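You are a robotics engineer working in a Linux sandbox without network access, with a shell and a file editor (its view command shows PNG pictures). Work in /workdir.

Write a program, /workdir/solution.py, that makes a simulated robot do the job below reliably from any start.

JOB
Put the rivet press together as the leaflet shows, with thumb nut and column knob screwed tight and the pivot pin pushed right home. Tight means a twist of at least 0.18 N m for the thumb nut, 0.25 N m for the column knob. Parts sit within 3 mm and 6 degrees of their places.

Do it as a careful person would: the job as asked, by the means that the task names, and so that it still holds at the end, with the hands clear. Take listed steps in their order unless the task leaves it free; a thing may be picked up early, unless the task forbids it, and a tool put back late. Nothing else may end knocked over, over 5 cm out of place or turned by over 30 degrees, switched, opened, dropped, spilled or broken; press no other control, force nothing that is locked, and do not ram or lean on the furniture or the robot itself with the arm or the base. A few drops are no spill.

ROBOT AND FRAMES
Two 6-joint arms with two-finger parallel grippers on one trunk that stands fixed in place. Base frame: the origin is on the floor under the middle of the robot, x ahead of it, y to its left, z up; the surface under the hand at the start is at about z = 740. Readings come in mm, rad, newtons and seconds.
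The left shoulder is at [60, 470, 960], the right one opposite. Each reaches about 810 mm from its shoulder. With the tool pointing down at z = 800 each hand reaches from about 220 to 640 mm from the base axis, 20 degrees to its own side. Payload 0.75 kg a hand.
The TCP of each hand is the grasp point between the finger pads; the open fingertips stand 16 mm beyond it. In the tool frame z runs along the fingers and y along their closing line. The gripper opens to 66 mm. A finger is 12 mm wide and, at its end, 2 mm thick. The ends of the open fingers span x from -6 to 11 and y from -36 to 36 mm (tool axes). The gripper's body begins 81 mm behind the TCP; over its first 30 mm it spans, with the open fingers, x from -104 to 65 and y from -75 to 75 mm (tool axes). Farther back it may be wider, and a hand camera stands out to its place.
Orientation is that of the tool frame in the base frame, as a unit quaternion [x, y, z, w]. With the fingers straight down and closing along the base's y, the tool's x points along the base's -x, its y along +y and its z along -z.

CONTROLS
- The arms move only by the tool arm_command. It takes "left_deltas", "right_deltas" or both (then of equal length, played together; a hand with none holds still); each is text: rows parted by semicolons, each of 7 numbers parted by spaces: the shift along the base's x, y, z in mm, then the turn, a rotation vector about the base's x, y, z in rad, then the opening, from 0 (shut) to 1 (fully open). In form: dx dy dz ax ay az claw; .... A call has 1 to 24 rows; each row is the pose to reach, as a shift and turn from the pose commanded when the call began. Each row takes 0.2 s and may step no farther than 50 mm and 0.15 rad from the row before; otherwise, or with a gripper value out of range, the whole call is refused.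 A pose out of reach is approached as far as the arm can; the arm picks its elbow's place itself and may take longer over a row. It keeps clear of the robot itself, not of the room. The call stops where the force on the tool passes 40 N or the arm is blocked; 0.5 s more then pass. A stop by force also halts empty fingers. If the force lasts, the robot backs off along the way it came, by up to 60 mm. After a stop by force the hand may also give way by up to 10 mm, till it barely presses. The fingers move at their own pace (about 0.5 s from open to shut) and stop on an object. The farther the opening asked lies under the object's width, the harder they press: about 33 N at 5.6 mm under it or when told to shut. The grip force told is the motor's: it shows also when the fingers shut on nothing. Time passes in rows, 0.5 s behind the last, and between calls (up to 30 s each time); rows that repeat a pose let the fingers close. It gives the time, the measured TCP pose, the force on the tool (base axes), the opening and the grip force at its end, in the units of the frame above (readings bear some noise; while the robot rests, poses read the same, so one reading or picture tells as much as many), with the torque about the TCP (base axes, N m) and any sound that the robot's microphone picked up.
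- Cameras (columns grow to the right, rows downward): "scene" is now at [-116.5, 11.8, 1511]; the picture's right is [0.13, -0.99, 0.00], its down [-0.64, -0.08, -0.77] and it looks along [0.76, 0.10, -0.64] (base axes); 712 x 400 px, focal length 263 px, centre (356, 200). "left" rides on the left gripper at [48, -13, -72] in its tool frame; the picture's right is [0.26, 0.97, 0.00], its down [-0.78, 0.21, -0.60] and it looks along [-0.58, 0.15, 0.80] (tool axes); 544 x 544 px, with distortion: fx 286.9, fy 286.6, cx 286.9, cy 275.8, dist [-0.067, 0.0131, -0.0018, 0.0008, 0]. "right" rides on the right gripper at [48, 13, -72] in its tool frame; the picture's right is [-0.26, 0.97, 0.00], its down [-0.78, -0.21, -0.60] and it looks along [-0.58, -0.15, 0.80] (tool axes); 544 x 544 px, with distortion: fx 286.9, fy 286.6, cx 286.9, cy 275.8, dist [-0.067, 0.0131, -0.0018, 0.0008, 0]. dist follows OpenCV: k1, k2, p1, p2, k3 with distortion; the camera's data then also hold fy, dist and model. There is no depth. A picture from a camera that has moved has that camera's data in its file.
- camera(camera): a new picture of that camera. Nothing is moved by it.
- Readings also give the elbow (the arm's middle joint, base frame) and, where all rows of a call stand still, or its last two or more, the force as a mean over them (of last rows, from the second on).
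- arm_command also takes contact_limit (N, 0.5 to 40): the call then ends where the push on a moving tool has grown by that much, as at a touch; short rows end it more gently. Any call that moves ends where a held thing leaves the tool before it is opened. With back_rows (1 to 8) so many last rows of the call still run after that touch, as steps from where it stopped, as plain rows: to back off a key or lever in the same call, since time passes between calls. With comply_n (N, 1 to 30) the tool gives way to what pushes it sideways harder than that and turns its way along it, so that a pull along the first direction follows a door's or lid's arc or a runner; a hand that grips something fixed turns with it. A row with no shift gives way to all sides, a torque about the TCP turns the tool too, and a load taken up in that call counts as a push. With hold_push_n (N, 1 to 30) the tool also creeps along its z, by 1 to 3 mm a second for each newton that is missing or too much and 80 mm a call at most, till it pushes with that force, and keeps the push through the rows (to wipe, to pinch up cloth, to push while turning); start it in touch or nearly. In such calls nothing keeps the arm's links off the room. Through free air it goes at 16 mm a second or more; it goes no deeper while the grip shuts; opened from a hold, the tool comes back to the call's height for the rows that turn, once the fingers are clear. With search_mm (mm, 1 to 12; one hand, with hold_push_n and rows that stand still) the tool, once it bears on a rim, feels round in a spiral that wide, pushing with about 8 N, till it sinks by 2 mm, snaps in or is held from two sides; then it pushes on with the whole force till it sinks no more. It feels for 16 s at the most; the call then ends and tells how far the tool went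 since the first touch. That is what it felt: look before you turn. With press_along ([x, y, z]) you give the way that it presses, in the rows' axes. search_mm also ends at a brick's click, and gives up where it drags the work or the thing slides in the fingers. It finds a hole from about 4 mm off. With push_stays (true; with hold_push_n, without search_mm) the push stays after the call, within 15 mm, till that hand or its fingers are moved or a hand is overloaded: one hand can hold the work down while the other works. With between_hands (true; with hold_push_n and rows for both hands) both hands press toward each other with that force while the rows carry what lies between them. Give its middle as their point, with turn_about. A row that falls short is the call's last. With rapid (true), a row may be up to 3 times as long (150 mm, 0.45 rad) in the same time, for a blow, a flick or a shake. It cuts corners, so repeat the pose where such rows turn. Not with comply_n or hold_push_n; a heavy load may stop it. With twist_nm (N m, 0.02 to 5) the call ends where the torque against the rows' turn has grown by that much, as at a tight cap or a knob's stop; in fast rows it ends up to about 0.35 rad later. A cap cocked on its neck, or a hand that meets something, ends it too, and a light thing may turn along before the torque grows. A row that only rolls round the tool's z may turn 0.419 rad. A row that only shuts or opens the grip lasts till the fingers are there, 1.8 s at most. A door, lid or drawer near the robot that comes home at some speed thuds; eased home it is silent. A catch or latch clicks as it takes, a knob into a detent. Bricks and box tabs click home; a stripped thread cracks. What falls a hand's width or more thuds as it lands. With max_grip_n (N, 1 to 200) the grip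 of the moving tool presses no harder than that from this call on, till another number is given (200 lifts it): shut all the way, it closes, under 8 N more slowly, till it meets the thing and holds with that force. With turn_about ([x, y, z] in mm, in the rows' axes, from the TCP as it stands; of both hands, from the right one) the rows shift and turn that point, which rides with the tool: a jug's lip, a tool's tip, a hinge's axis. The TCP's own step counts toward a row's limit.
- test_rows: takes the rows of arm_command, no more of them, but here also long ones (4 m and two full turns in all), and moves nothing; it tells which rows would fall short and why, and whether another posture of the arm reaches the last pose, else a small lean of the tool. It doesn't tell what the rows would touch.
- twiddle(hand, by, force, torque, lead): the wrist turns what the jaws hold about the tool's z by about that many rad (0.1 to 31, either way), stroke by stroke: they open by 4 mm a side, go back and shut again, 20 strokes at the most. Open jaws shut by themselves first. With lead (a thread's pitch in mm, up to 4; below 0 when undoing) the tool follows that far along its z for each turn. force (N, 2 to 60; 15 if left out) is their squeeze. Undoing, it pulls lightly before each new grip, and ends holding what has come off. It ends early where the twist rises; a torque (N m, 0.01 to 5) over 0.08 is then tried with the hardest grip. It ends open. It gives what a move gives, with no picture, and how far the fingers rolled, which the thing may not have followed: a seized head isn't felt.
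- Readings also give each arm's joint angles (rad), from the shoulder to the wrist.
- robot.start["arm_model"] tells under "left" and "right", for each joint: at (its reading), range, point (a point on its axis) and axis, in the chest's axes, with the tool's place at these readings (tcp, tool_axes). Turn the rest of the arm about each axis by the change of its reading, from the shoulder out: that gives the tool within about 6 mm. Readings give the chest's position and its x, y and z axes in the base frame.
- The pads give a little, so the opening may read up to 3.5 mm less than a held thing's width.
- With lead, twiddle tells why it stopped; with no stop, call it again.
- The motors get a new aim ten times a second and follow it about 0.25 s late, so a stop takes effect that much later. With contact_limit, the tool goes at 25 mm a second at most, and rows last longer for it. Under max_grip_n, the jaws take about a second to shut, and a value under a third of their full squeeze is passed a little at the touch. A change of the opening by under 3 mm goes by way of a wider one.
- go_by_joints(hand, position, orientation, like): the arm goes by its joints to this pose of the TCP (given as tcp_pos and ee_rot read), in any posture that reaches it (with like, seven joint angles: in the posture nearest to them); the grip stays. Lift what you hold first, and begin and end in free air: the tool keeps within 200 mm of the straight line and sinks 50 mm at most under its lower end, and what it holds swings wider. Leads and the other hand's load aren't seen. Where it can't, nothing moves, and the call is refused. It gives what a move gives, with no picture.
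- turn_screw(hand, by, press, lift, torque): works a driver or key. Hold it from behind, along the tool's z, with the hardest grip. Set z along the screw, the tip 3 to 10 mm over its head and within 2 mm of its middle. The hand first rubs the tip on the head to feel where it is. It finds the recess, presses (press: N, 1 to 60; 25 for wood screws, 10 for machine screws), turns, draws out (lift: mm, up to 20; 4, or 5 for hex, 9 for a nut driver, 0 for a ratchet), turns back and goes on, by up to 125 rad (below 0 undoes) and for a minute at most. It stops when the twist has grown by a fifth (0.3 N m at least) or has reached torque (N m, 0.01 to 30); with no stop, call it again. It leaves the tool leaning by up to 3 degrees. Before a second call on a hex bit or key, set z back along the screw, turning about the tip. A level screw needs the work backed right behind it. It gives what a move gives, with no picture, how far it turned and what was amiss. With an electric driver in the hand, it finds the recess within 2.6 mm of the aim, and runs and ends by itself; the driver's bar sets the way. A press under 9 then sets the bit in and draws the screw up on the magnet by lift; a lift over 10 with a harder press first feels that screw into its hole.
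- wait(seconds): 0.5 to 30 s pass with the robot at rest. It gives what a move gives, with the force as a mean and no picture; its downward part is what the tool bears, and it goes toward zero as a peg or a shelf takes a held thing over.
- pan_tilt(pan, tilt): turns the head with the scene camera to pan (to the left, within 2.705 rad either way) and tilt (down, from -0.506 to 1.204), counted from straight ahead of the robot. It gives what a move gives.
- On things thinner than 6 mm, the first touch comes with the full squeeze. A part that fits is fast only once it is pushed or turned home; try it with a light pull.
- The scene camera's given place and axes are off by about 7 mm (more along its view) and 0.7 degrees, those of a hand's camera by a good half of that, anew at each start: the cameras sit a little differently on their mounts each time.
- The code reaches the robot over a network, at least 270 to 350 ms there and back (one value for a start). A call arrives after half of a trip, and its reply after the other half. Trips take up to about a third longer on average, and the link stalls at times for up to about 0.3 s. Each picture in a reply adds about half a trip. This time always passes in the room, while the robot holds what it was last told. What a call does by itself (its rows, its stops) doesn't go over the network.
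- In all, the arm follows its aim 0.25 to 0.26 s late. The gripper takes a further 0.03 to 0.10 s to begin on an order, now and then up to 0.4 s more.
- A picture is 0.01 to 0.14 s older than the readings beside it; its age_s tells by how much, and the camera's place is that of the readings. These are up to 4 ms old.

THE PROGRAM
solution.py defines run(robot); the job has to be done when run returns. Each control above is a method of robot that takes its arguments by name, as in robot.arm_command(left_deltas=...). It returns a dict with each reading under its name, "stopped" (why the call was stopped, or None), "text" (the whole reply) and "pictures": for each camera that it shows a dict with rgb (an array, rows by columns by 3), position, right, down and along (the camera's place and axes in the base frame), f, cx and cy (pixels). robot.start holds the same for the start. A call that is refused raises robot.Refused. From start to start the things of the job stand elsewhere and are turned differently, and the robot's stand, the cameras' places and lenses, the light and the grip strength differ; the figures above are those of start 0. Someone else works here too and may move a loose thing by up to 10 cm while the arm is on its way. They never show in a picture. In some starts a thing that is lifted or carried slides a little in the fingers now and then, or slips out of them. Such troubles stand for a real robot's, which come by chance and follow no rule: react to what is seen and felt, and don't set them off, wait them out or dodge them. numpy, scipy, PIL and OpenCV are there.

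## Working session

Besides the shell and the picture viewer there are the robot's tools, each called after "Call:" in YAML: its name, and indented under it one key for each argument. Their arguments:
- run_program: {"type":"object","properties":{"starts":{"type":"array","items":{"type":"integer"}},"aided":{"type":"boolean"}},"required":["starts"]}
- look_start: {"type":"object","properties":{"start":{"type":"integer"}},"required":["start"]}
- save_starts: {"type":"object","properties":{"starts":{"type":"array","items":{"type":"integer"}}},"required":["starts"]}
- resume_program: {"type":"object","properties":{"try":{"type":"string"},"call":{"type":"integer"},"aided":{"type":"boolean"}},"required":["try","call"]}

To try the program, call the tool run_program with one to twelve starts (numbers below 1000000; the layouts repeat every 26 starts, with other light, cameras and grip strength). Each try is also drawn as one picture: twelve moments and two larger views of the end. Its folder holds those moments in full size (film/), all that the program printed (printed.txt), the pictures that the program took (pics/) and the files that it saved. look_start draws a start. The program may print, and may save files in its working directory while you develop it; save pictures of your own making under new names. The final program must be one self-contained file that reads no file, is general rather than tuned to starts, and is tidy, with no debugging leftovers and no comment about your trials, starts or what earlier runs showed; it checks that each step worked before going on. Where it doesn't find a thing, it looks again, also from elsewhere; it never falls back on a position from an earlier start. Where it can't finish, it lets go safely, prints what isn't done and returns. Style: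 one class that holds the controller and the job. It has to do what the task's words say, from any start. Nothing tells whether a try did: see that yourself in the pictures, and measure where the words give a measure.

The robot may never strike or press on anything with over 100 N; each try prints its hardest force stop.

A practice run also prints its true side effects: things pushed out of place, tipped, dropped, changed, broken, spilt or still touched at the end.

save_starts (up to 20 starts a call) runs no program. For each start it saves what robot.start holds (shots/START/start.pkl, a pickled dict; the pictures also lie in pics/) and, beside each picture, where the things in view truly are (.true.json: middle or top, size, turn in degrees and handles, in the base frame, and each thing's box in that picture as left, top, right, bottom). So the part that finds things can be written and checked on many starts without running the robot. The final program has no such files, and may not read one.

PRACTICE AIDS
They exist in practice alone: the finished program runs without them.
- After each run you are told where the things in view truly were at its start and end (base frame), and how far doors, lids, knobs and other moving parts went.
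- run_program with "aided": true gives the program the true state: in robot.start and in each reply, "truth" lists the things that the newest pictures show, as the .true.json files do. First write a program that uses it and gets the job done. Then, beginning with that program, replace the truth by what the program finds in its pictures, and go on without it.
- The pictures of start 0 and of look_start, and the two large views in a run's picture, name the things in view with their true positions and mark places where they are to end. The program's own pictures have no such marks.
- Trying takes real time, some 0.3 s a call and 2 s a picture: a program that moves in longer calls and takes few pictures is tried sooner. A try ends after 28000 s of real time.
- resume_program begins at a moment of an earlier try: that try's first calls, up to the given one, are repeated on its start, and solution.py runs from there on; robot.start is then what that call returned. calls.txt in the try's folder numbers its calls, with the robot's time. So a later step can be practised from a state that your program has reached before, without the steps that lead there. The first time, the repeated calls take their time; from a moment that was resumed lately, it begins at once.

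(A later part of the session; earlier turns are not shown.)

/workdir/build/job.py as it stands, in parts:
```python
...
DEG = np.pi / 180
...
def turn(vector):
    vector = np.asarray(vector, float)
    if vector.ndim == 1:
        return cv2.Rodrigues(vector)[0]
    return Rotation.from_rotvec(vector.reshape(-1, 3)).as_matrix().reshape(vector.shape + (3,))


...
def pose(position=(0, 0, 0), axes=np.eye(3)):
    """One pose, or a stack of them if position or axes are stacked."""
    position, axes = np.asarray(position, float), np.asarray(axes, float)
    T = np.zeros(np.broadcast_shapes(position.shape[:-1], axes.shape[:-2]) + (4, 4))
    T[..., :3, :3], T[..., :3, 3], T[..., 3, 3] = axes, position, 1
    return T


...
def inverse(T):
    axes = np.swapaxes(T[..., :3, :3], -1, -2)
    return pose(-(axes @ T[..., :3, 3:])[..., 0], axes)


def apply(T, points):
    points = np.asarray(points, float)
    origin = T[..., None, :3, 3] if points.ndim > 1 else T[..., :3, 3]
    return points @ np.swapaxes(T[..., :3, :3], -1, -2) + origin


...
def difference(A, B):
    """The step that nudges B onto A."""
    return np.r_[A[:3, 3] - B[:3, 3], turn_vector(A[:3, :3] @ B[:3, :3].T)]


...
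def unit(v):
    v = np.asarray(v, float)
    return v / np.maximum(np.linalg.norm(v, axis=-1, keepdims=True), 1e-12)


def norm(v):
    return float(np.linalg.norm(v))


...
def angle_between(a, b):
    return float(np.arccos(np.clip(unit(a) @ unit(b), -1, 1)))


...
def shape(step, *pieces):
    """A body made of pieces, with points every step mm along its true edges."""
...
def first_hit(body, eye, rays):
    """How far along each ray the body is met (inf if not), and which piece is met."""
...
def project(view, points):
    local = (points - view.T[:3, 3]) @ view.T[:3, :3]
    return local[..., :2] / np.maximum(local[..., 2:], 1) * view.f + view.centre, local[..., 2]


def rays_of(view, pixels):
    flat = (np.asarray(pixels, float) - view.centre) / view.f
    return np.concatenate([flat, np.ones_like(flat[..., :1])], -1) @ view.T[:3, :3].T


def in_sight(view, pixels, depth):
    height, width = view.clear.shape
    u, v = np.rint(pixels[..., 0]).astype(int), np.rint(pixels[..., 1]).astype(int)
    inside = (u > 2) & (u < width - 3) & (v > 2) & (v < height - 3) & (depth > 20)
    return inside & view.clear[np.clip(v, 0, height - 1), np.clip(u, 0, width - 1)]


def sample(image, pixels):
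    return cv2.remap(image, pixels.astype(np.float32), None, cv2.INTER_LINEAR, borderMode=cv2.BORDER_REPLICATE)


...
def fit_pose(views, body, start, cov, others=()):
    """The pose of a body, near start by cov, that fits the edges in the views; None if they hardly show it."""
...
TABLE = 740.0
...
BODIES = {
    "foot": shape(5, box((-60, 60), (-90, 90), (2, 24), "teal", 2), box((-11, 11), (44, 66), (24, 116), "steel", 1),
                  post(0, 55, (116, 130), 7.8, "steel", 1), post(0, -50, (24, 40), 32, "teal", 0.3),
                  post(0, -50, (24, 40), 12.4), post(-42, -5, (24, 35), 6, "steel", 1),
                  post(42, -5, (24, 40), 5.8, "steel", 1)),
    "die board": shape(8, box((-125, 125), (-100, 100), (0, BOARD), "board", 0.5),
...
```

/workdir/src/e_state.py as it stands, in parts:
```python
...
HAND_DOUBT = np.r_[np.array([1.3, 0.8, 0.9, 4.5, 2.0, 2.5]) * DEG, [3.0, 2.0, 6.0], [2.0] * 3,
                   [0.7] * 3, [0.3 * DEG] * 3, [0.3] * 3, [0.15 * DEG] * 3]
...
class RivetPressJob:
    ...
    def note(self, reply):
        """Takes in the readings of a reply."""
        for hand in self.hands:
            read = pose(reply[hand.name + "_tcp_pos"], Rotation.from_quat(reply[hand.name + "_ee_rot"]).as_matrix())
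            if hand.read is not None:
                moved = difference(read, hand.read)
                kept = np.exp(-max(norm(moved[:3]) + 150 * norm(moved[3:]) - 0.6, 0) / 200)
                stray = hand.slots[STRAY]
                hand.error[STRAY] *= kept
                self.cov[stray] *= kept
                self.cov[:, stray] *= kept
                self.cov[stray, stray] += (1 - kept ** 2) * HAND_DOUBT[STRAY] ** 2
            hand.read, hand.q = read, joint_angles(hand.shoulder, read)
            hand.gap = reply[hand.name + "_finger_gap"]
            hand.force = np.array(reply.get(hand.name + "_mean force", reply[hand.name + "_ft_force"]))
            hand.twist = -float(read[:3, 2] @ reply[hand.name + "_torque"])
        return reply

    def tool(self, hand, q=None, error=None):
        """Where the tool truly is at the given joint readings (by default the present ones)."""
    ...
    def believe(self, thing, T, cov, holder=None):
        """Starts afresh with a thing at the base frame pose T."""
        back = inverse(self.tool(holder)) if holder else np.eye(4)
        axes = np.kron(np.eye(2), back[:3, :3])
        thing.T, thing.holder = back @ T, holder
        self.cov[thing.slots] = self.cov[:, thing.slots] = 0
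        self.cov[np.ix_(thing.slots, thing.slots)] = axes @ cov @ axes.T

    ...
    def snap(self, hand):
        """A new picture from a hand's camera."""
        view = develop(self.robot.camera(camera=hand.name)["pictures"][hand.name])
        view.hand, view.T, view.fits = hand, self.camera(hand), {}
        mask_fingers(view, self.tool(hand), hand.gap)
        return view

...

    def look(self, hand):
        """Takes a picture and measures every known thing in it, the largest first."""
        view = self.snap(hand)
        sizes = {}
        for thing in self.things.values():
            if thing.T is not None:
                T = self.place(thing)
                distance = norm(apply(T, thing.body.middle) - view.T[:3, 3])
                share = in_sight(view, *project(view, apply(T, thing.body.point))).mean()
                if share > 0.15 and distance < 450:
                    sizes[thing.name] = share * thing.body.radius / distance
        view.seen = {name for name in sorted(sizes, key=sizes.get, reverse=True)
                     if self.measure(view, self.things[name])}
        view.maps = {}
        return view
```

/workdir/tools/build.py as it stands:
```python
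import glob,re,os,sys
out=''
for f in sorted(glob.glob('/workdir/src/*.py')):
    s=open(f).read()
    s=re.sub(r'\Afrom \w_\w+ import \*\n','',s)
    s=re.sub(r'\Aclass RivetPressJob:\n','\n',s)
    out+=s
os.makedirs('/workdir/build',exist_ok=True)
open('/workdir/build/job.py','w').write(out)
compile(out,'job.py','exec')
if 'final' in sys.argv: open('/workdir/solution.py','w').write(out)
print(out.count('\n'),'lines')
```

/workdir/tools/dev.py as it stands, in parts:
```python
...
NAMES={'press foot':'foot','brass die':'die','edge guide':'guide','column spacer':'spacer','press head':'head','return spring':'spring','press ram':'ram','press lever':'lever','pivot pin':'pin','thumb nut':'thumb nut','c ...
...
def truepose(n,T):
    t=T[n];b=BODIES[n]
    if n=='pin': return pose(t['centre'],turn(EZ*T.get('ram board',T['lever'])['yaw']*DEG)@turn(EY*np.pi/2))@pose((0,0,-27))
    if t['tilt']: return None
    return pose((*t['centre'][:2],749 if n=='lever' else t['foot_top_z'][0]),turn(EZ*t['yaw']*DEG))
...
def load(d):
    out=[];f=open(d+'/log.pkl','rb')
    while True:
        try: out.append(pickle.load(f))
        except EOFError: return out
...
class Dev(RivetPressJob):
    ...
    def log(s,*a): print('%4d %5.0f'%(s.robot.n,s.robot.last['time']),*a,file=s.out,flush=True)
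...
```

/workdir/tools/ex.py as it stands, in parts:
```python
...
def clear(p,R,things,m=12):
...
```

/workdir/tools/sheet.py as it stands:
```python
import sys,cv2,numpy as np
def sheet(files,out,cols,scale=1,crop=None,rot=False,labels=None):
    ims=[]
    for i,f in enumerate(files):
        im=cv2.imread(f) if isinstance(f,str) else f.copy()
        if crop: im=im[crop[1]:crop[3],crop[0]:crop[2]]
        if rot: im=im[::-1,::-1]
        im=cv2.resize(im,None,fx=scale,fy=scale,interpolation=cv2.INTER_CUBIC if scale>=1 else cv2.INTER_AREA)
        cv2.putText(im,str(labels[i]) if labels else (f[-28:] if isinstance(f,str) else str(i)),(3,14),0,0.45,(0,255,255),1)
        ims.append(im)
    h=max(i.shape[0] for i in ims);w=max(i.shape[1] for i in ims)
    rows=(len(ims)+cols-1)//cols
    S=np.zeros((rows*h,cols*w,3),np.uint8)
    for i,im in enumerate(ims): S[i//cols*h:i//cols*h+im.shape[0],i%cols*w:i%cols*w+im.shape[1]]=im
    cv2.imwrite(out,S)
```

View /workdir/v/a.png

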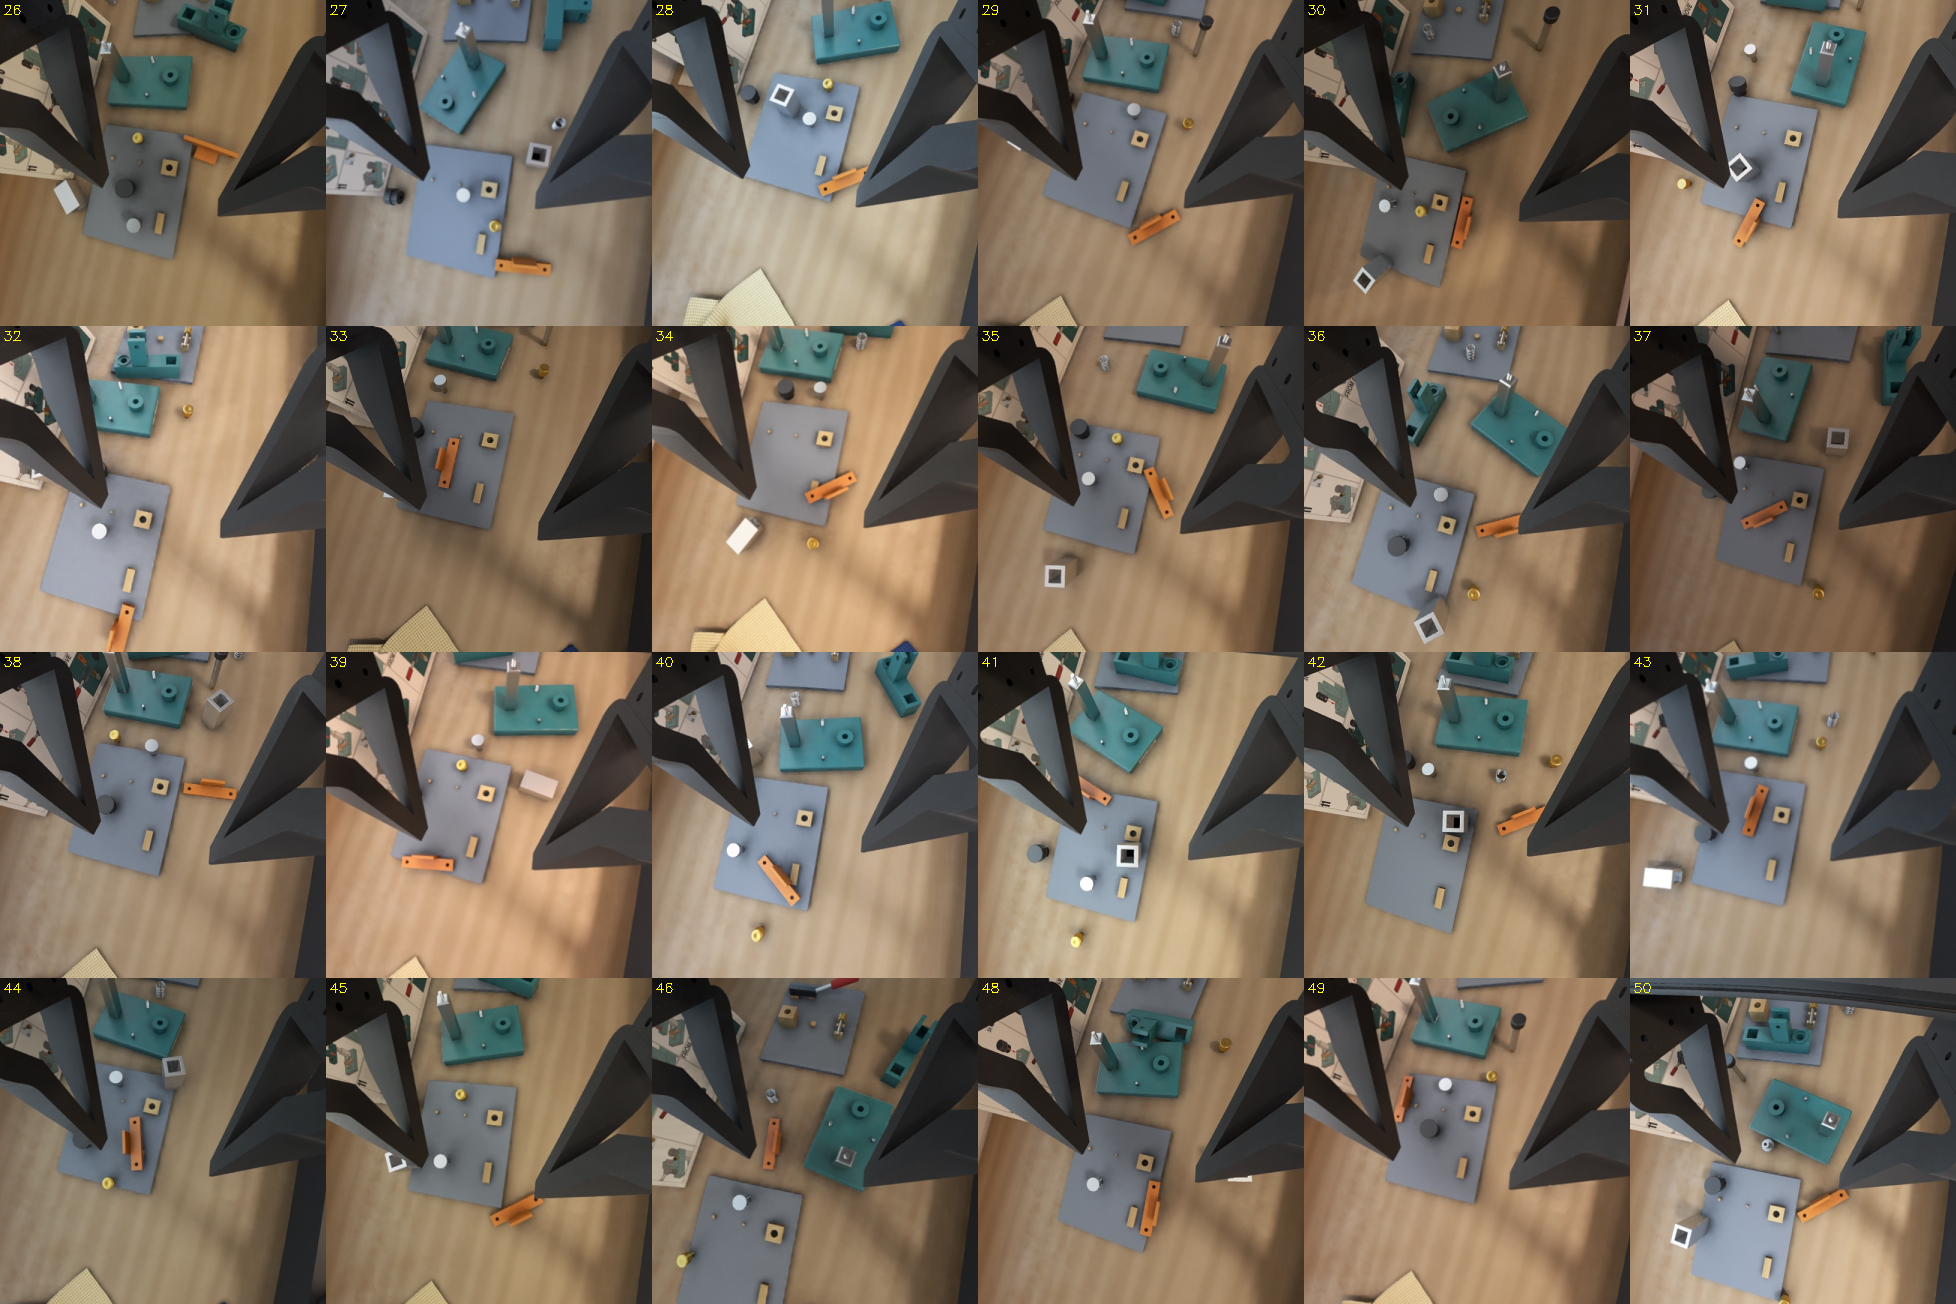

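```bash
cd /workdir; python3 - <<'E'
import re
s=open('src/e_state.py').read()
s=s.replace('''            hand.twist = -float(read[:3, 2] @ reply[hand.name + "_torque"])
        return reply
''','''            hand.twist = -float(read[:3, 2] @ reply[hand.name + "_torque"])
        self.readings = reply
        return reply
''')
s=s.replace('''        view.hand, view.T, view.fits = hand, self.camera(hand), {}
''','''        view.hand, view.T, view.readings, view.fits = hand, self.camera(hand), self.readings, {}
''')
s=s.replace('''    def look(self, hand):
        """Takes a picture and measures every known thing in it, the largest first."""
        view = self.snap(hand)
        sizes = {}
''','''    def look(self, hand):
        return self.study(self.snap(hand))

    def study(self, view):
        """Measures every known thing in a picture, the largest first."""
        sizes, view.T = {}, self.camera(view.hand)
''')
open('src/e_state.py','w').write(s)
E
python3 tools/build.py
cat > tools/sv.py <<'E'
import sys;sys.path[:0]=['/workdir/tools']
from dev import *
RUNS={int(d[-2:]):d for d in sorted(glob.glob('/workdir/runs/04[23]_start*'))}
class Tape:
    def __init__(s,start): s.start=start;s.pic=None
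    def camera(s,camera): return s.pic
def taped(n,cls=RivetPressJob,which=range(8)):
    L=load(RUNS[n]);r=Tape(L[0][2]);j=cls(r);views=[];k=0;truth={}
    for name,a,rep in L[1:]:
        for t in rep.get('truth',[]):
            if t['name'] in NAMES: truth[NAMES[t['name']]]=t
        if name=='camera':
            if a['camera']!='scene' and k%8 in which: r.pic=rep;views.append(j.snap(j.hands[a['camera']=='right']))
            k+=1
        else: j.note(rep)
    return j,views,truth
E
cat > /tmp/cal.py <<'E'
import sys;sys.path[:0]=['/workdir/tools']
from sv import *
out={}
for n in list(RUNS)[int(sys.argv[1])::2]:
    t0=time.time();j,views,T=taped(n)
    for rep in range(2):
        j.cov=np.diag(np.r_[HAND_DOUBT, HAND_DOUBT, np.ones(6 * len(BODIES))] ** 2)
        for k in T:
            P=truepose(k,T)
            if P is not None: j.believe(j.things[k],P,np.diag(np.array([1,1,.3,.003,.003,.02] if k not in('pin','lever') else [1,1,1,.02,.02,.02])**2))
        for v in views: j.note(v.readings);j.study(v)
    things={k:t.T for k,t in j.things.items() if t.T is not None};rows=[]
    for v in views:
        eye=v.T[:3,3];px=np.stack(np.meshgrid(np.arange(4,540,3),np.arange(4,540,3)),-1).reshape(-1,2);px=px[v.clear[px[:,1],px[:,0]]]
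        rays=rays_of(v,px);depth=np.where(rays[:,2]<0,(TABLE-eye[2])/rays[:,2],np.inf);hit=eye+rays*np.minimum(depth,1e4)[:,None]
        lab=np.where((hit[:,0]>300)&(hit[:,0]<680)&(np.abs(hit[:,1])<450),'table','none').astype('U24')
        for k,P in things.items():
            d,o=first_hit(BODIES[k],apply(inverse(P),eye),rays@P[:3,:3]);m=d<depth;depth[m]=d[m];lab[m]=[k+':'+BODIES[k].pieces[i].paint for i in o[m]]
        col=v.smooth[px[:,1],px[:,0]];tab=np.median(col[lab=='table'],0);rows.append((v.hand.name,v.T,tab,lab[(lab!='none')&(depth<520)],col[(lab!='none')&(depth<520)].astype(np.float16)))
    out[n]=(things,rows,[h.error for h in j.hands])
    print(n,'%.0fs'%(time.time()-t0),[len(v.seen) for v in views],np.array([r[2] for r in rows[:8]]).std(0),j.hands[0].error[:6]/DEG,j.hands[1].error[:6]/DEG,flush=True)
pickle.dump(out,open('/tmp/cal%s.pkl'%sys.argv[1],'wb'))
E
python3 /tmp/cal.py 0 > /tmp/c0.txt & python3 /tmp/cal.py 1 > /tmp/c1.txt; wait; cat /tmp/c0.txt /tmp/c1.txt
```

```text
1548 lines
26 8s [3, 4, 3, 4, 5, 5, 3, 5, 3, 3, 1, 5, 5, 5, 3, 6] [8.8 7.6 5. ] [-0.9  0.2 -0.2  2.5 -2.9  0.1] [-0.2  0.1 -0.3  0.8 -1.7  2.4]
28 9s [1, 1, 0, 3, 6, 6, 6, 6, 4, 4, 4, 6, 6, 8, 5, 7] [10.4 10.4  9.5] [-0.2  0.3 -0.6  0.9  0.8 -3.3] [-0.3 -0.1  0.2  0.9 -0.2  2.3]
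30 9s [4, 6, 4, 8, 8, 10, 4, 8, 0, 1, 0, 1, 4, 6, 5, 5] [9.2 6.5 4.4] [-1.3  0.5 -0.5  4.3  0.5 -2. ] [-1.2  0.3 -0.4  2.9  1.7 -1.8]
32 9s [3, 3, 2, 3, 4, 7, 4, 6, 3, 4, 2, 5, 6, 8, 5, 8] [7.3 6.5 5.3] [ 1.4 -0.1 -0.3 -4.9 -1.2  3. ] [ 0.5  0.5 -0.2 -1.7 -0.1  0.4]
34 9s [2, 2, 1, 2, 4, 6, 5, 5, 4, 4, 4, 5, 7, 9, 5, 9] [6.3 4.7 3.7] [-0.5 -0.1 -0.1  1.3 -0.4 -0.3] [-0.3  0.2 -0.2  0.6  0.2  1.1]
36 11s [6, 6, 6, 5, 8, 8, 6, 8, 3, 3, 2, 4, 6, 6, 5, 7] [3.4 3.5 3.8] [ 0.9 -0.3  0.2 -3.2 -0.6 -0.9] [-0.7  0.2 -0.3  2.1 -1.5  0.4]
38 12s [2, 2, 0, 2, 7, 8, 8, 8, 3, 4, 3, 4, 8, 8, 6, 7] [8.8 8.5 7.7] [ 0.5  0.  -0.3 -1.   1.9  1.1] [-0.5  0.1  0.1  1.2  0.9 -0.7]
40 9s [4, 3, 2, 4, 5, 6, 5, 7, 4, 3, 2, 4, 7, 5, 6, 7] [13.3 12.1 10.3] [ 0.8 -0.2  0.3 -2.1 -2.3  3.3] [ 0.1  0.1 -0.2 -0.8  0.5 -1.6]
42 10s [2, 4, 3, 3, 8, 10, 8, 8, 2, 2, 1, 4, 6, 7, 6, 6] [6.5 5.1 3.3] [-0.5  0.3 -0.5  1.9 -0.  -1. ] [ 1.8  1.  -0.8 -5.9 -1.4 -2.1]
44 9s [3, 4, 1, 3, 6, 7, 5, 6, 3, 4, 4, 4, 6, 7, 5, 7] [8.9 8.1 7. ] [ 1.4 -0.1 -0.4 -3.4  4.   2.3] [-0.4  0.2 -0.3  1.2  0.5 -1.2]
46 9s [3, 5, 4, 7, 7, 8, 7, 9, 0, 1, 0, 1, 4, 3, 4, 4] [6.2 5.3 4.4] [ 1.8 -0.  -0.1 -4.9 -1.5 -1.4] [ 0.8  0.7 -0.9 -2.8 -0.4  3.6]
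49 9s [3, 3, 1, 4, 7, 7, 8, 7, 4, 3, 4, 4, 6, 7, 4, 6] [5.8 5.3 5. ] [-0.6  0.4 -0.1  2.1  0.2 -2.5] [ 0.7  0.   0.  -2.4 -0.4  5.5]
27 8s [3, 3, 4, 3, 6, 5, 5, 5, 2, 3, 1, 4, 4, 5, 3, 5] [8.9 8.4 9.1] [-1.3  0.2 -0.3  3.8 -1.   2. ] [ 0.8  0.3 -0.4 -3.  -0.4 -0.2]
29 10s [2, 2, 1, 2, 5, 6, 7, 6, 3, 4, 3, 4, 7, 8, 5, 7] [8.7 7.9 6.6] [ 1.4  0.  -0.4 -3.7  1.7 -3.8] [ 1.5  0.6 -0.6 -4.8  1.5  2.6]
31 10s [2, 3, 1, 3, 4, 5, 4, 4, 2, 5, 3, 6, 7, 8, 6, 8] [10.5  8.9  7.1] [ 0.2  0.1 -0.2 -0.6  0.4 -0.2] [ 0.7  0.3 -0.  -2.2 -1.  -0.8]
33 9s [2, 3, 1, 3, 3, 7, 6, 6, 3, 5, 3, 5, 8, 9, 6, 9] [6.7 5.7 4.2] [ 0.7  0.3 -0.6 -2.4  1.   1.6] [ 0.1  0.2  0.  -0.7  1.1  1.4]
35 10s [3, 3, 1, 3, 6, 5, 5, 7, 3, 5, 4, 4, 7, 6, 4, 6] [6.3 5.8 4.6] [ 0.9  0.1 -0.3 -2.8  0.6  1.4] [-0.6  0.  -0.   2.1  2.6 -3.1]
37 9s [4, 5, 3, 5, 7, 6, 5, 6, 2, 2, 1, 3, 6, 6, 6, 7] [8. 6. 4.] [-1.2  0.1 -0.   4.3  2.5 -4.5] [ 0.1  0.  -0.  -0.2 -0.8  0.3]
39 11s [3, 3, 1, 3, 5, 6, 5, 6, 3, 5, 4, 5, 7, 8, 4, 6] [10.4  8.9  7.3] [ 1.  -0.1  0.3 -3.4 -0.3 -0.7] [ 0.8  0.1  0.  -2.  -1.4  1.5]
41 10s [5, 5, 4, 6, 7, 6, 3, 6, 3, 3, 2, 5, 5, 6, 5, 6] [9.6 8.3 6.3] [-0.4  0.1 -0.2  1.6  0.9  0.8] [ 0.9  0.3 -0.  -2.2 -2.6 -3.8]
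43 9s [1, 2, 1, 2, 6, 6, 6, 6, 3, 2, 2, 4, 6, 8, 7, 6] [6.2 5.4 4.6] [ 0.5  0.2 -0.1 -1.   0.2  2.6] [ 0.3  0.2 -0.4 -0.6 -0.1  6.1]
45 9s [3, 4, 2, 4, 6, 6, 6, 6, 3, 5, 5, 5, 7, 6, 4, 7] [4.8 4.4 3.6] [-0.2  0.5 -0.5  0.8 -0.4  1.1] [-1.1  0.  -0.1  3.2 -2.8  1.1]
48 9s [4, 5, 4, 3, 5, 7, 6, 5, 3, 4, 2, 5, 6, 7, 5, 6] [8.7 7.2 5.4] [-1.  -0.  -0.   3.1 -1.3 -3.3] [ 0.8  0.1  0.1 -2.1 -1.1 -0. ]
50 8s [5, 6, 4, 5, 7, 8, 6, 9, 0, 1, 0, 1, 5, 6, 4, 5] [7.9 7.3 6.5] [-0.3  0.2 -0.4  1.2 -0.3  2.3] [-1.   0.  -0.5  3.   0.1 -0.2]
```

```bash
cd /workdir; cat > /tmp/col.py <<'E'
import sys;sys.path[:0]=['/workdir/tools']
from dev import *
D={};[D.update(pickle.load(open('/tmp/cal%d.pkl'%i,'rb'))) for i in (0,1)]
labs=[];F=[]
for n,(things,rows,_) in D.items():
    for hn in('left','right'):
        tab=np.median([r[2] for r in rows if r[0]==hn],0)
        for r in rows:
            if r[0]!=hn: continue
            keep=(r[3]!='table')|(np.random.rand(len(r[3]))<.1)
            c=np.log((r[4][keep].astype(float)+8)/(tab+8));F.append(np.c_[c.mean(1),c[:,0]-c[:,1],c[:,2]-c[:,1]]);labs.append(r[3][keep])
F=np.vstack(F);labs=np.concatenate(labs)
np.set_printoptions(precision=2)
ims=[];names=[]
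for l in sorted(set(labs)):
    f=F[labs==l];print('%-18s %7d'%(l,len(f)),*np.percentile(f,[10,50,90],axis=0).T)
    def H(x,y,rx,ry):
        h=np.histogram2d(y,x,150,[ry,rx])[0];h=cv2.GaussianBlur(h,(0,0),1);h=(255*(h/h.max())**.4).astype(np.uint8)[::-1];h=cv2.cvtColor(h,cv2.COLOR_GRAY2BGR)
        h[:,int(-rx[0]/(rx[1]-rx[0])*150),2]=160;h[149-int(-ry[0]/(ry[1]-ry[0])*150),:,2]=160;return h
    ims.append(np.hstack([H(f[:,1],f[:,2],(-1.4,1),(-1,.7)),H(f[:,2],f[:,0],(-1,.7),(-2,1))]));names.append(l)
sheet(ims,'v/a.png',5,scale=1.2,labels=names)
E
python3 /tmp/col.py
```

```text
die board:board     516989 [-0.23 -0.01  0.12] [-0.23 -0.21 -0.18] [0.25 0.29 0.31]
die board:wood       25559 [-0.68  0.07  0.26] [-0.1  -0.02  0.04] [-0.12 -0.04  0.12]
die:brass             8609 [-0.63 -0.18  0.31] [-0.1   0.04  0.17] [-0.59 -0.36 -0.07]
foot:steel           41419 [-0.77 -0.45  0.19] [-0.66 -0.26 -0.07] [0.08 0.2  0.24]
foot:teal           303863 [-0.67 -0.29 -0.08] [-0.72 -0.57 -0.38] [0.17 0.23 0.26]
guide:orange         20391 [-0.72 -0.18  0.05] [0.19 0.31 0.41] [-0.53 -0.32 -0.08]
head:teal            90322 [-1.15 -0.62 -0.18] [-0.82 -0.61 -0.37] [0.15 0.23 0.27]
knob:black           12967 [-1.35 -0.57 -0.24] [-0.23 -0.18 -0.08] [0.17 0.27 0.3 ]
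lever:black          16058 [-1.37 -0.47 -0.1 ] [-0.24 -0.2  -0.11] [0.18 0.28 0.32]
lever:red            18309 [-0.74 -0.41 -0.22] [0.41 0.72 0.95] [0.12 0.2  0.25]
lever:steel           4616 [-0.31  0.25  0.51] [-0.2  -0.16 -0.1 ] [0.17 0.23 0.26]
pin:brass             5768 [-0.69 -0.09  0.2 ] [-0.07  0.02  0.12] [-0.51 -0.33 -0.06]
pin:steel             4620 [-0.4   0.15  0.43] [-0.17 -0.12 -0.05] [0.09 0.18 0.23]
ram board:board     479528 [-0.42 -0.12 -0.01] [-0.22 -0.19 -0.15] [0.24 0.27 0.29]
ram board:wood       35132 [-0.81 -0.33  0.13] [-0.08 -0.    0.1 ] [-0.17 -0.04  0.09]
ram:black            10688 [-1.12 -0.58 -0.14] [-0.23 -0.15 -0.01] [0.05 0.24 0.3 ]
ram:brass              502 [-0.95 -0.64 -0.38] [-0.07  0.07  0.18] [-0.5  -0.15  0.01]
ram:steel             7907 [-0.53 -0.36 -0.18] [-0.15 -0.01  0.03] [-0.04  0.02  0.23]
spacer:steel         29652 [-0.5  -0.17  0.48] [-0.19 -0.11 -0.  ] [0.02 0.19 0.27]
spring:steel          7421 [-0.44 -0.04  0.23] [-0.19 -0.14 -0.06] [0.13 0.2  0.25]
table               238394 [-0.2 -0.   0.1] [-0.03 -0.    0.02] [-0.03 -0.    0.05]
thumb nut:steel      10405 [-0.52  0.04  0.59] [-0.24 -0.18 -0.06] [0.11 0.24 0.3 ]
```

View /workdir/v/a.png

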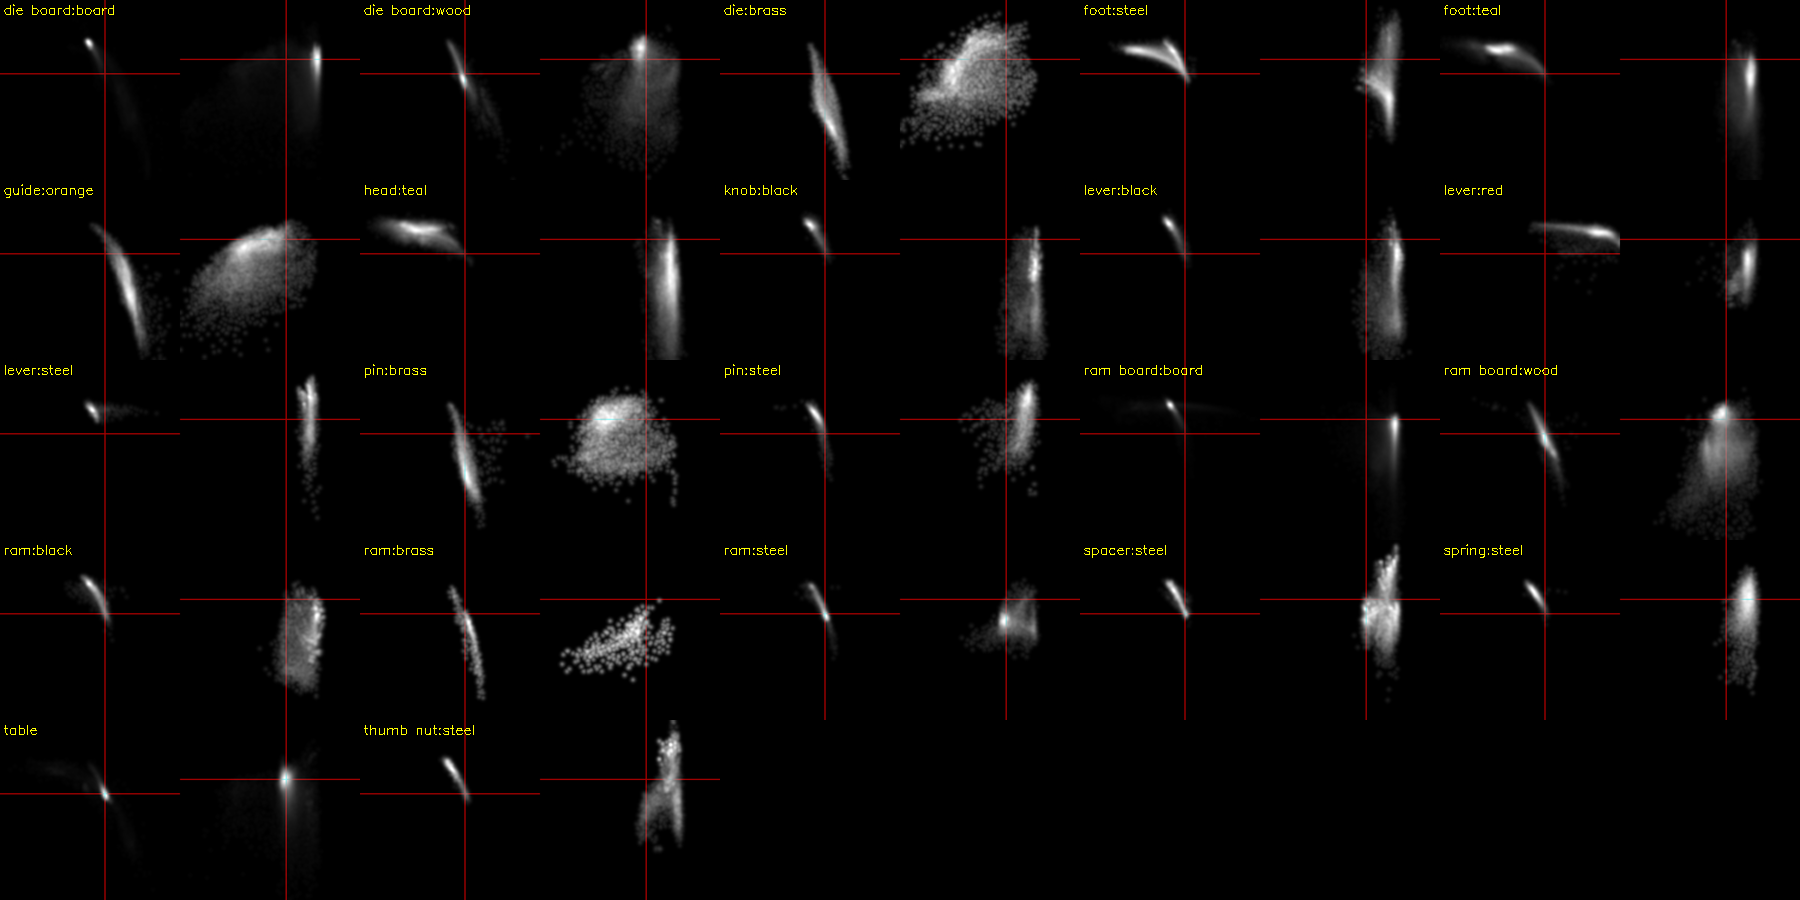

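```bash
cd /workdir; cat > /tmp/mos.py <<'E'
import sys;sys.path[:0]=['/workdir/tools']
from sv import *
D={};[D.update(pickle.load(open('/tmp/cal%d.pkl'%i,'rb'))) for i in (0,1)]
ims=[];labs=[]
G=np.stack(np.meshgrid(np.arange(900,180,-2.5),np.arange(750,-650,-2.5),indexing='ij'),-1);G=np.dstack([G,np.full(G.shape[:2],745.)])
for n in sorted(D):
    j,views,T=taped(n);S=[]
    for v,r in zip(views,D[n][1]):
        v.T=r[1];px,d=project(v,G);ok=in_sight(v,px,d);c=sample(v.smooth,px)/r[2]*(190,160,125);ray=G-v.T[:3,3];w=ok*(-ray[...,2]/np.linalg.norm(ray,axis=2))**12+1e-12
        S.append((c*w[...,None],w))
    im=(sum(s[0] for s in S)/sum(s[1] for s in S)[...,None]).clip(0,255).astype(np.uint8)[:,:,::-1].copy()
    im[int((900-700)/2.5),::3]=(0,0,255);im[::3,300]=(0,0,255)
    ims.append(im);labs.append(n)
sheet(ims,'v/a.png',4,scale=.88,labels=labs)
E
python3 /tmp/mos.py
```

```text
(no output)
```

View /workdir/v/a.png

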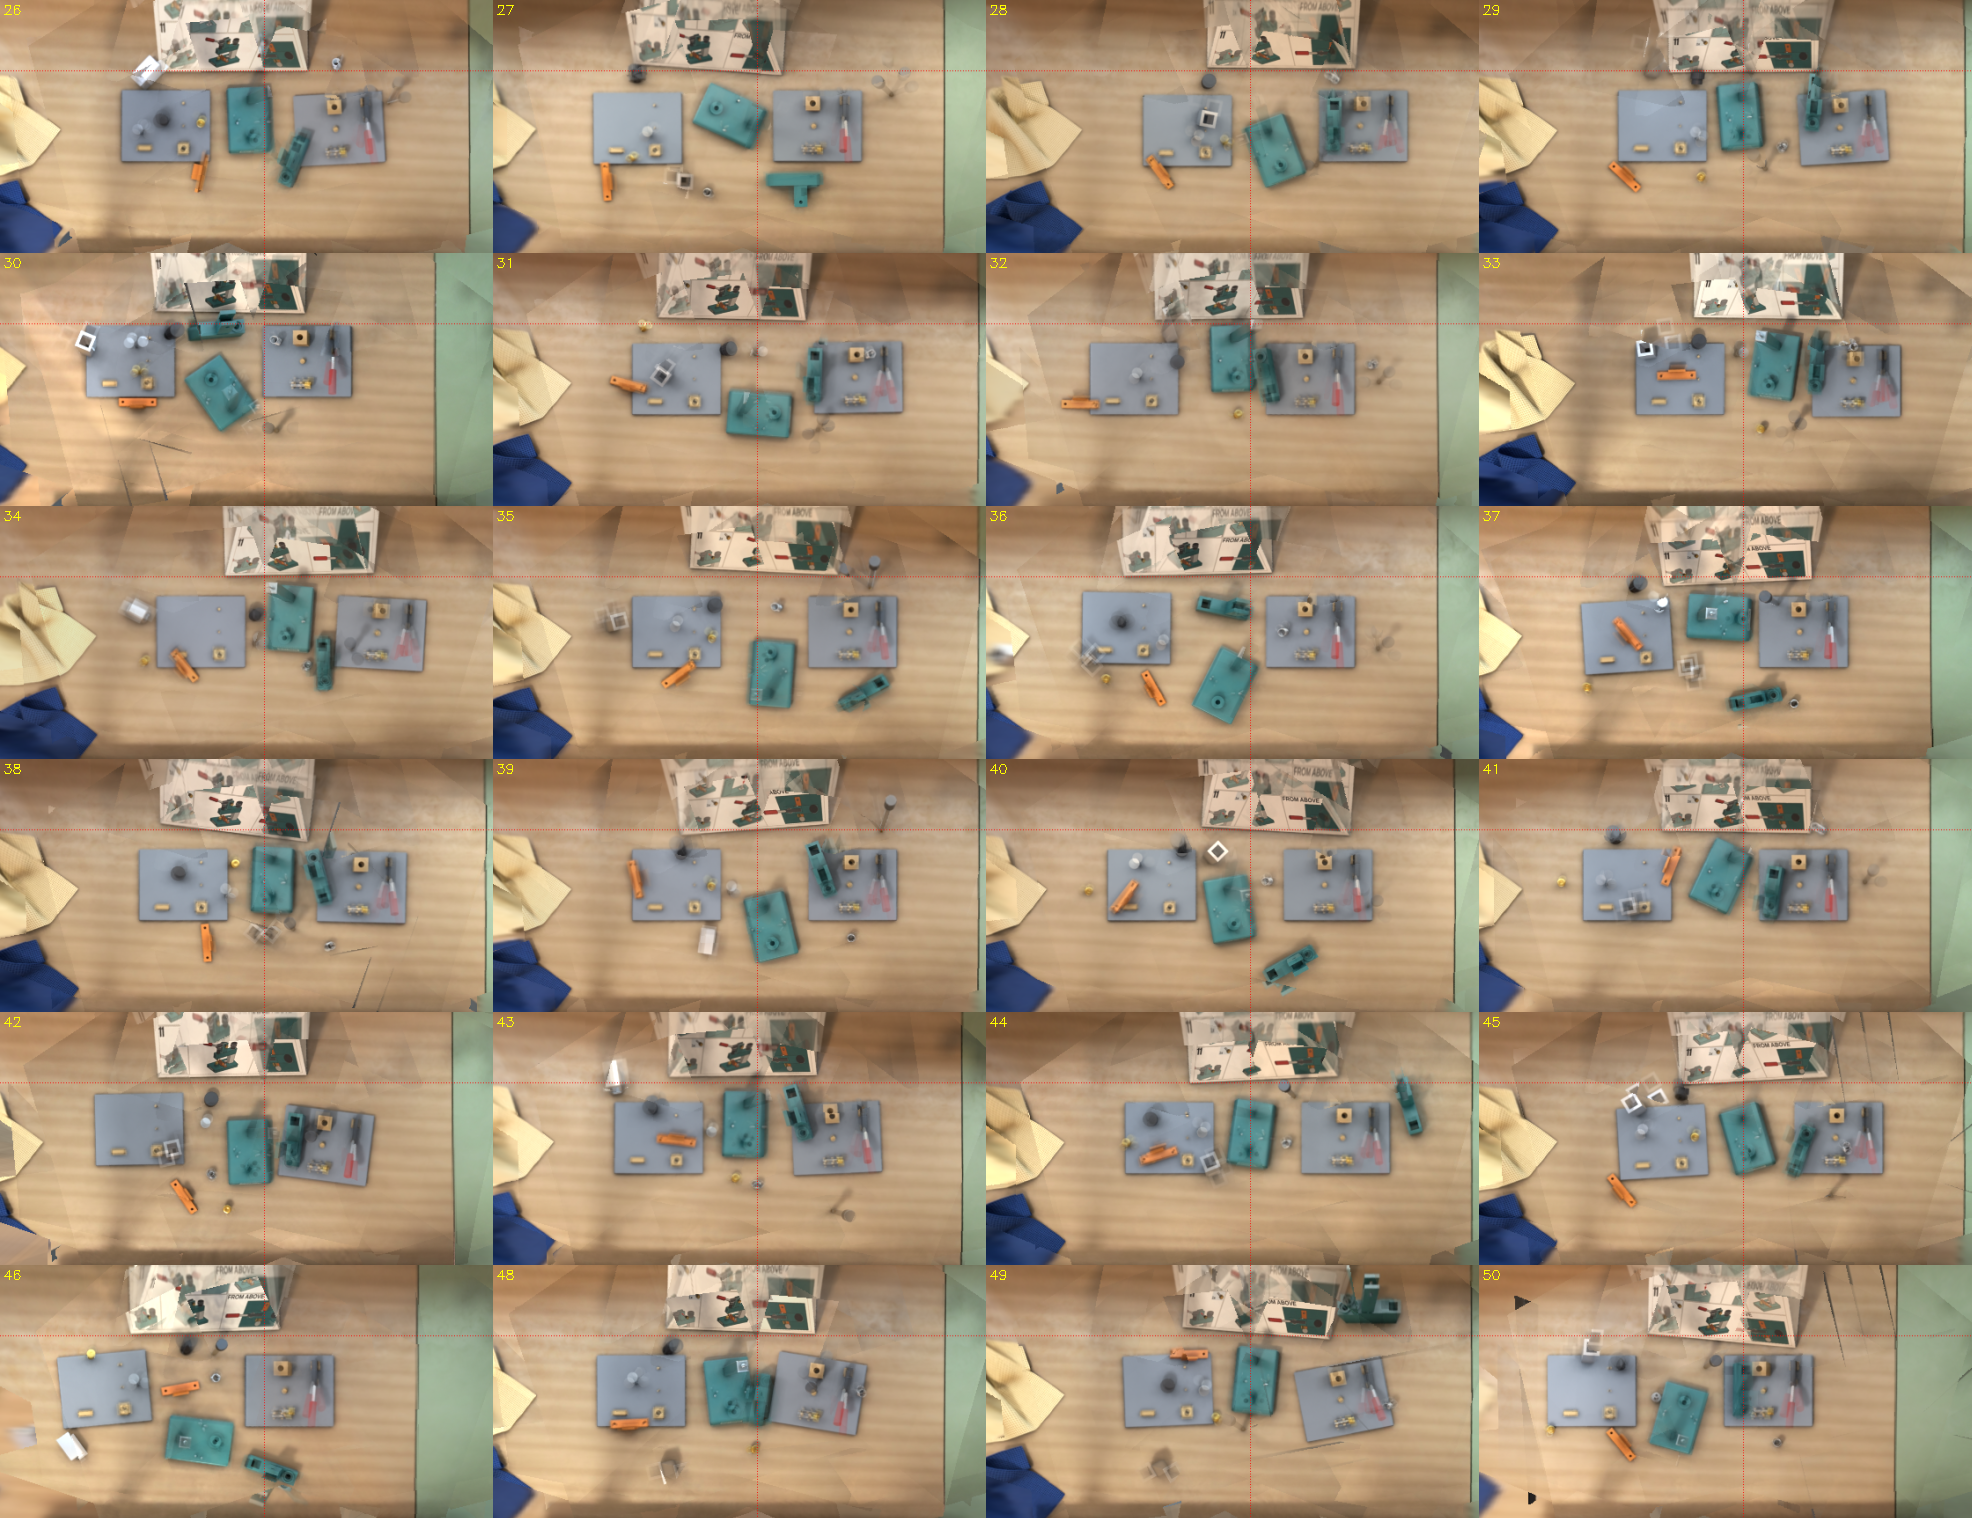

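```bash
cd /workdir; cat > /tmp/lf.py <<'E'
import sys;sys.path[:0]=['/workdir/tools']
from sv import *
D={};[D.update(pickle.load(open('/tmp/cal%d.pkl'%i,'rb'))) for i in (0,1)]
n=28
j,views,T=taped(n)
for v,r in zip(views,D[n][1]): v.T=r[1]
sheet([v.rgb[:,:,::-1] for v in [views[i] for i in (0,2,3,5,8,10,11,13)]],'v/a.png',4,scale=.9,rot=True)
E
python3 /tmp/lf.py
```

```text
(no output)
```

View /workdir/v/a.png

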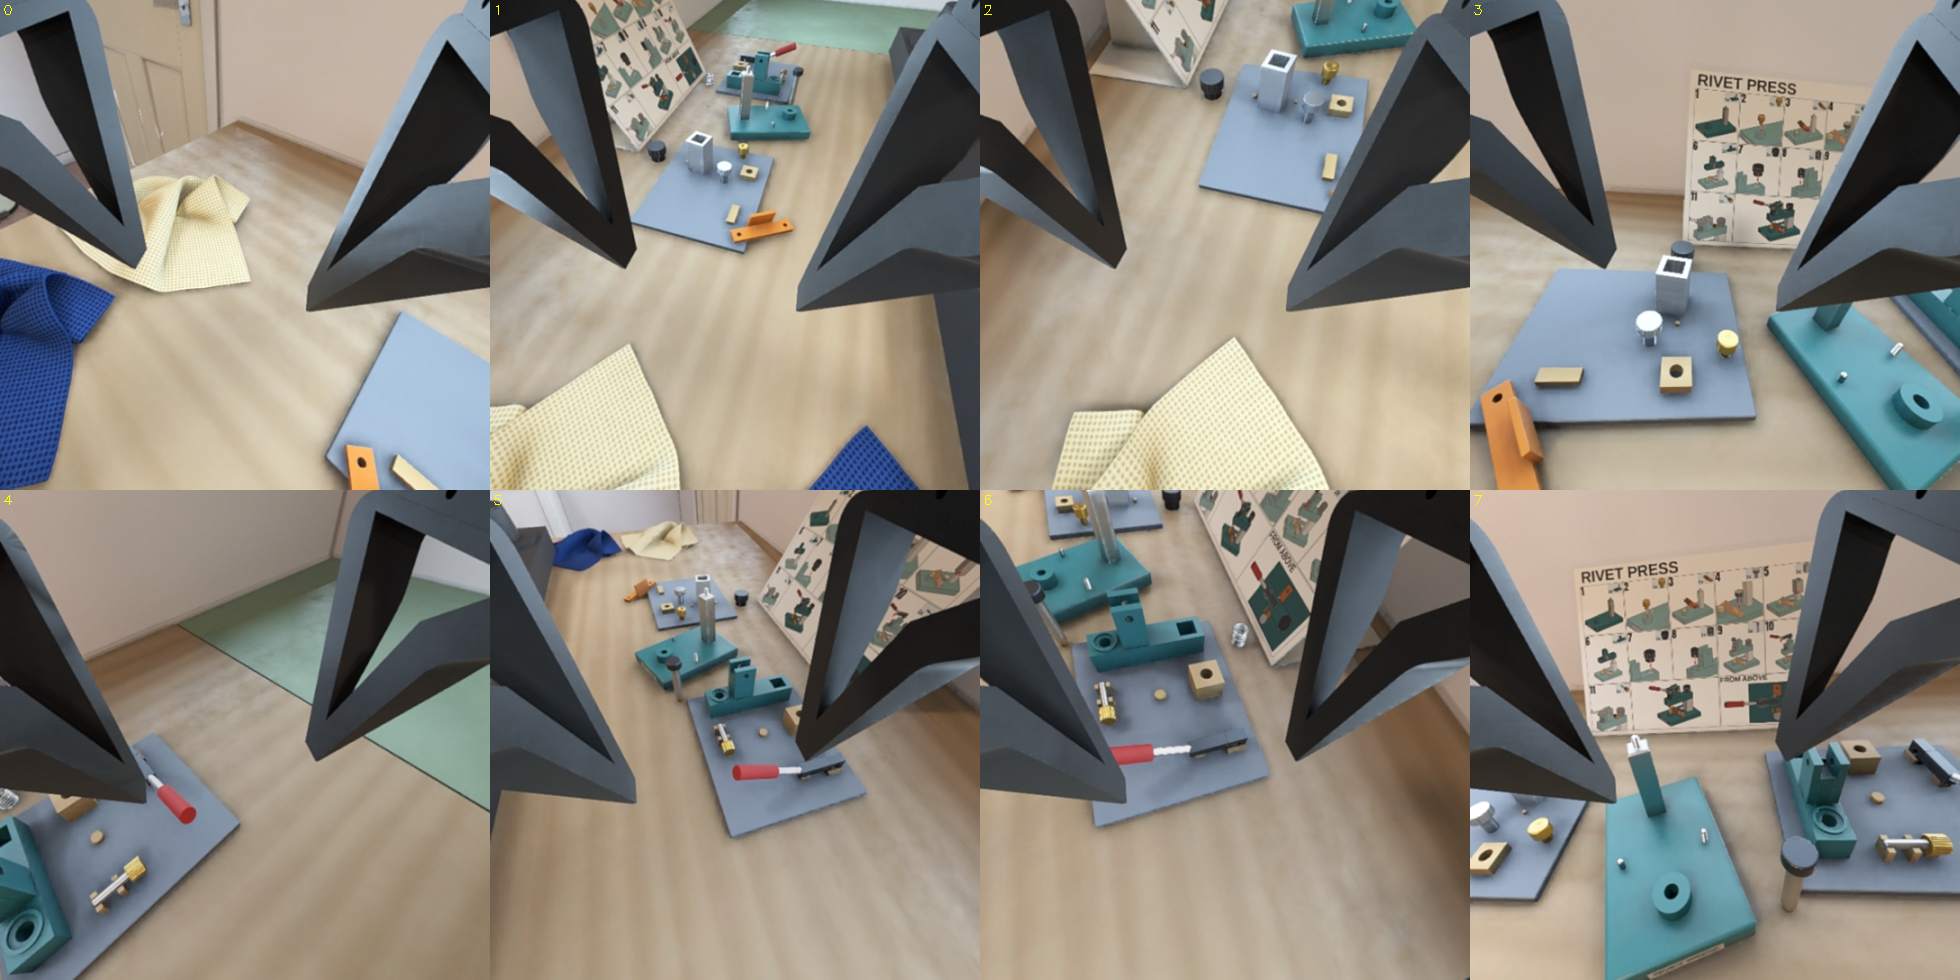

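```bash
cd /workdir; cat >> /tmp/lf.py <<'E'
def tri(*obs):
    A=np.zeros((3,3));b=np.zeros(3)
    for i,u in obs:
        d=unit(rays_of(views[i],u));M=np.eye(3)-np.outer(d,d);A+=M;b+=M@views[i].T[:3,3]
    return np.linalg.solve(A,b)
tl=tri((5,(299.7,465.2)),(13,(428.6,456.3)));bl=tri((5,(305.2,269.7)),(13,(406.3,270.8)));br=tri((11,(219.7,347.4)),(2,(303,474.1)))
print(tl,bl,br,norm(tl-bl),norm(br-bl),angle_between(tl-bl,EZ)/DEG)
for W,H in ((420,297),(420,310),(430,305),(424,300)):
  for lean in (15,20,25):
    body=shape(10,box((0,2),(-W/2,W/2),(0,H),'paper'))
    T0=pose((bl+br)/2,turn(EY*lean*DEG))
    f=fit_pose(views,body,T0,np.diag(np.array([5,5,5,.02,.05,.05])**2));print(W,H,lean,f.match,d6(difference(f.T,pose())))
E
python3 /tmp/lf.py
```

```text
[ 862.2  123.  1007.1] [715.8 118.3 739. ] [ 703.2 -308.2  764.5] 305.508373155668 427.4555206859377 28.637945636634097
420 297 15 0.779392089225353 [707.9 -87.9 745.6 | 0.2 29.9 -0.3]
420 297 20 0.7846337081685688 [707.9 -87.9 745.7 | 0.2 30.0 -0.3]
420 297 25 0.7846799508464612 [707.9 -87.9 745.7 | 0.2 30.0 -0.3]
420 310 15 0.7504659209411279 [708.0 -87.8 745.5 | 0.2 29.5 -0.3]
420 310 20 0.7504065976015178 [708.0 -87.8 745.5 | 0.2 29.5 -0.3]
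420 310 25 0.7232664892262549 [707.3 -88.2 746.4 | 0.2 32.6 -0.4]
430 305 15 0.5668219795457228 [705.9 -92.7 747.4 | -0.5 25.7 -1.5]
430 305 20 0.6847769017065711 [708.3 -92.2 745.2 | 0.5 30.9 0.2]
430 305 25 0.6884413417839913 [708.3 -92.2 745.2 | 0.5 30.9 0.1]
424 300 15 0.7266731867448633 [708.1 -88.8 745.4 | 0.4 29.6 -0.2]
424 300 20 0.7250800891166018 [708.2 -88.8 745.3 | 0.4 29.7 -0.1]
424 300 25 0.7091378150730736 [708.0 -88.6 745.4 | 0.5 30.4 0.0]
```

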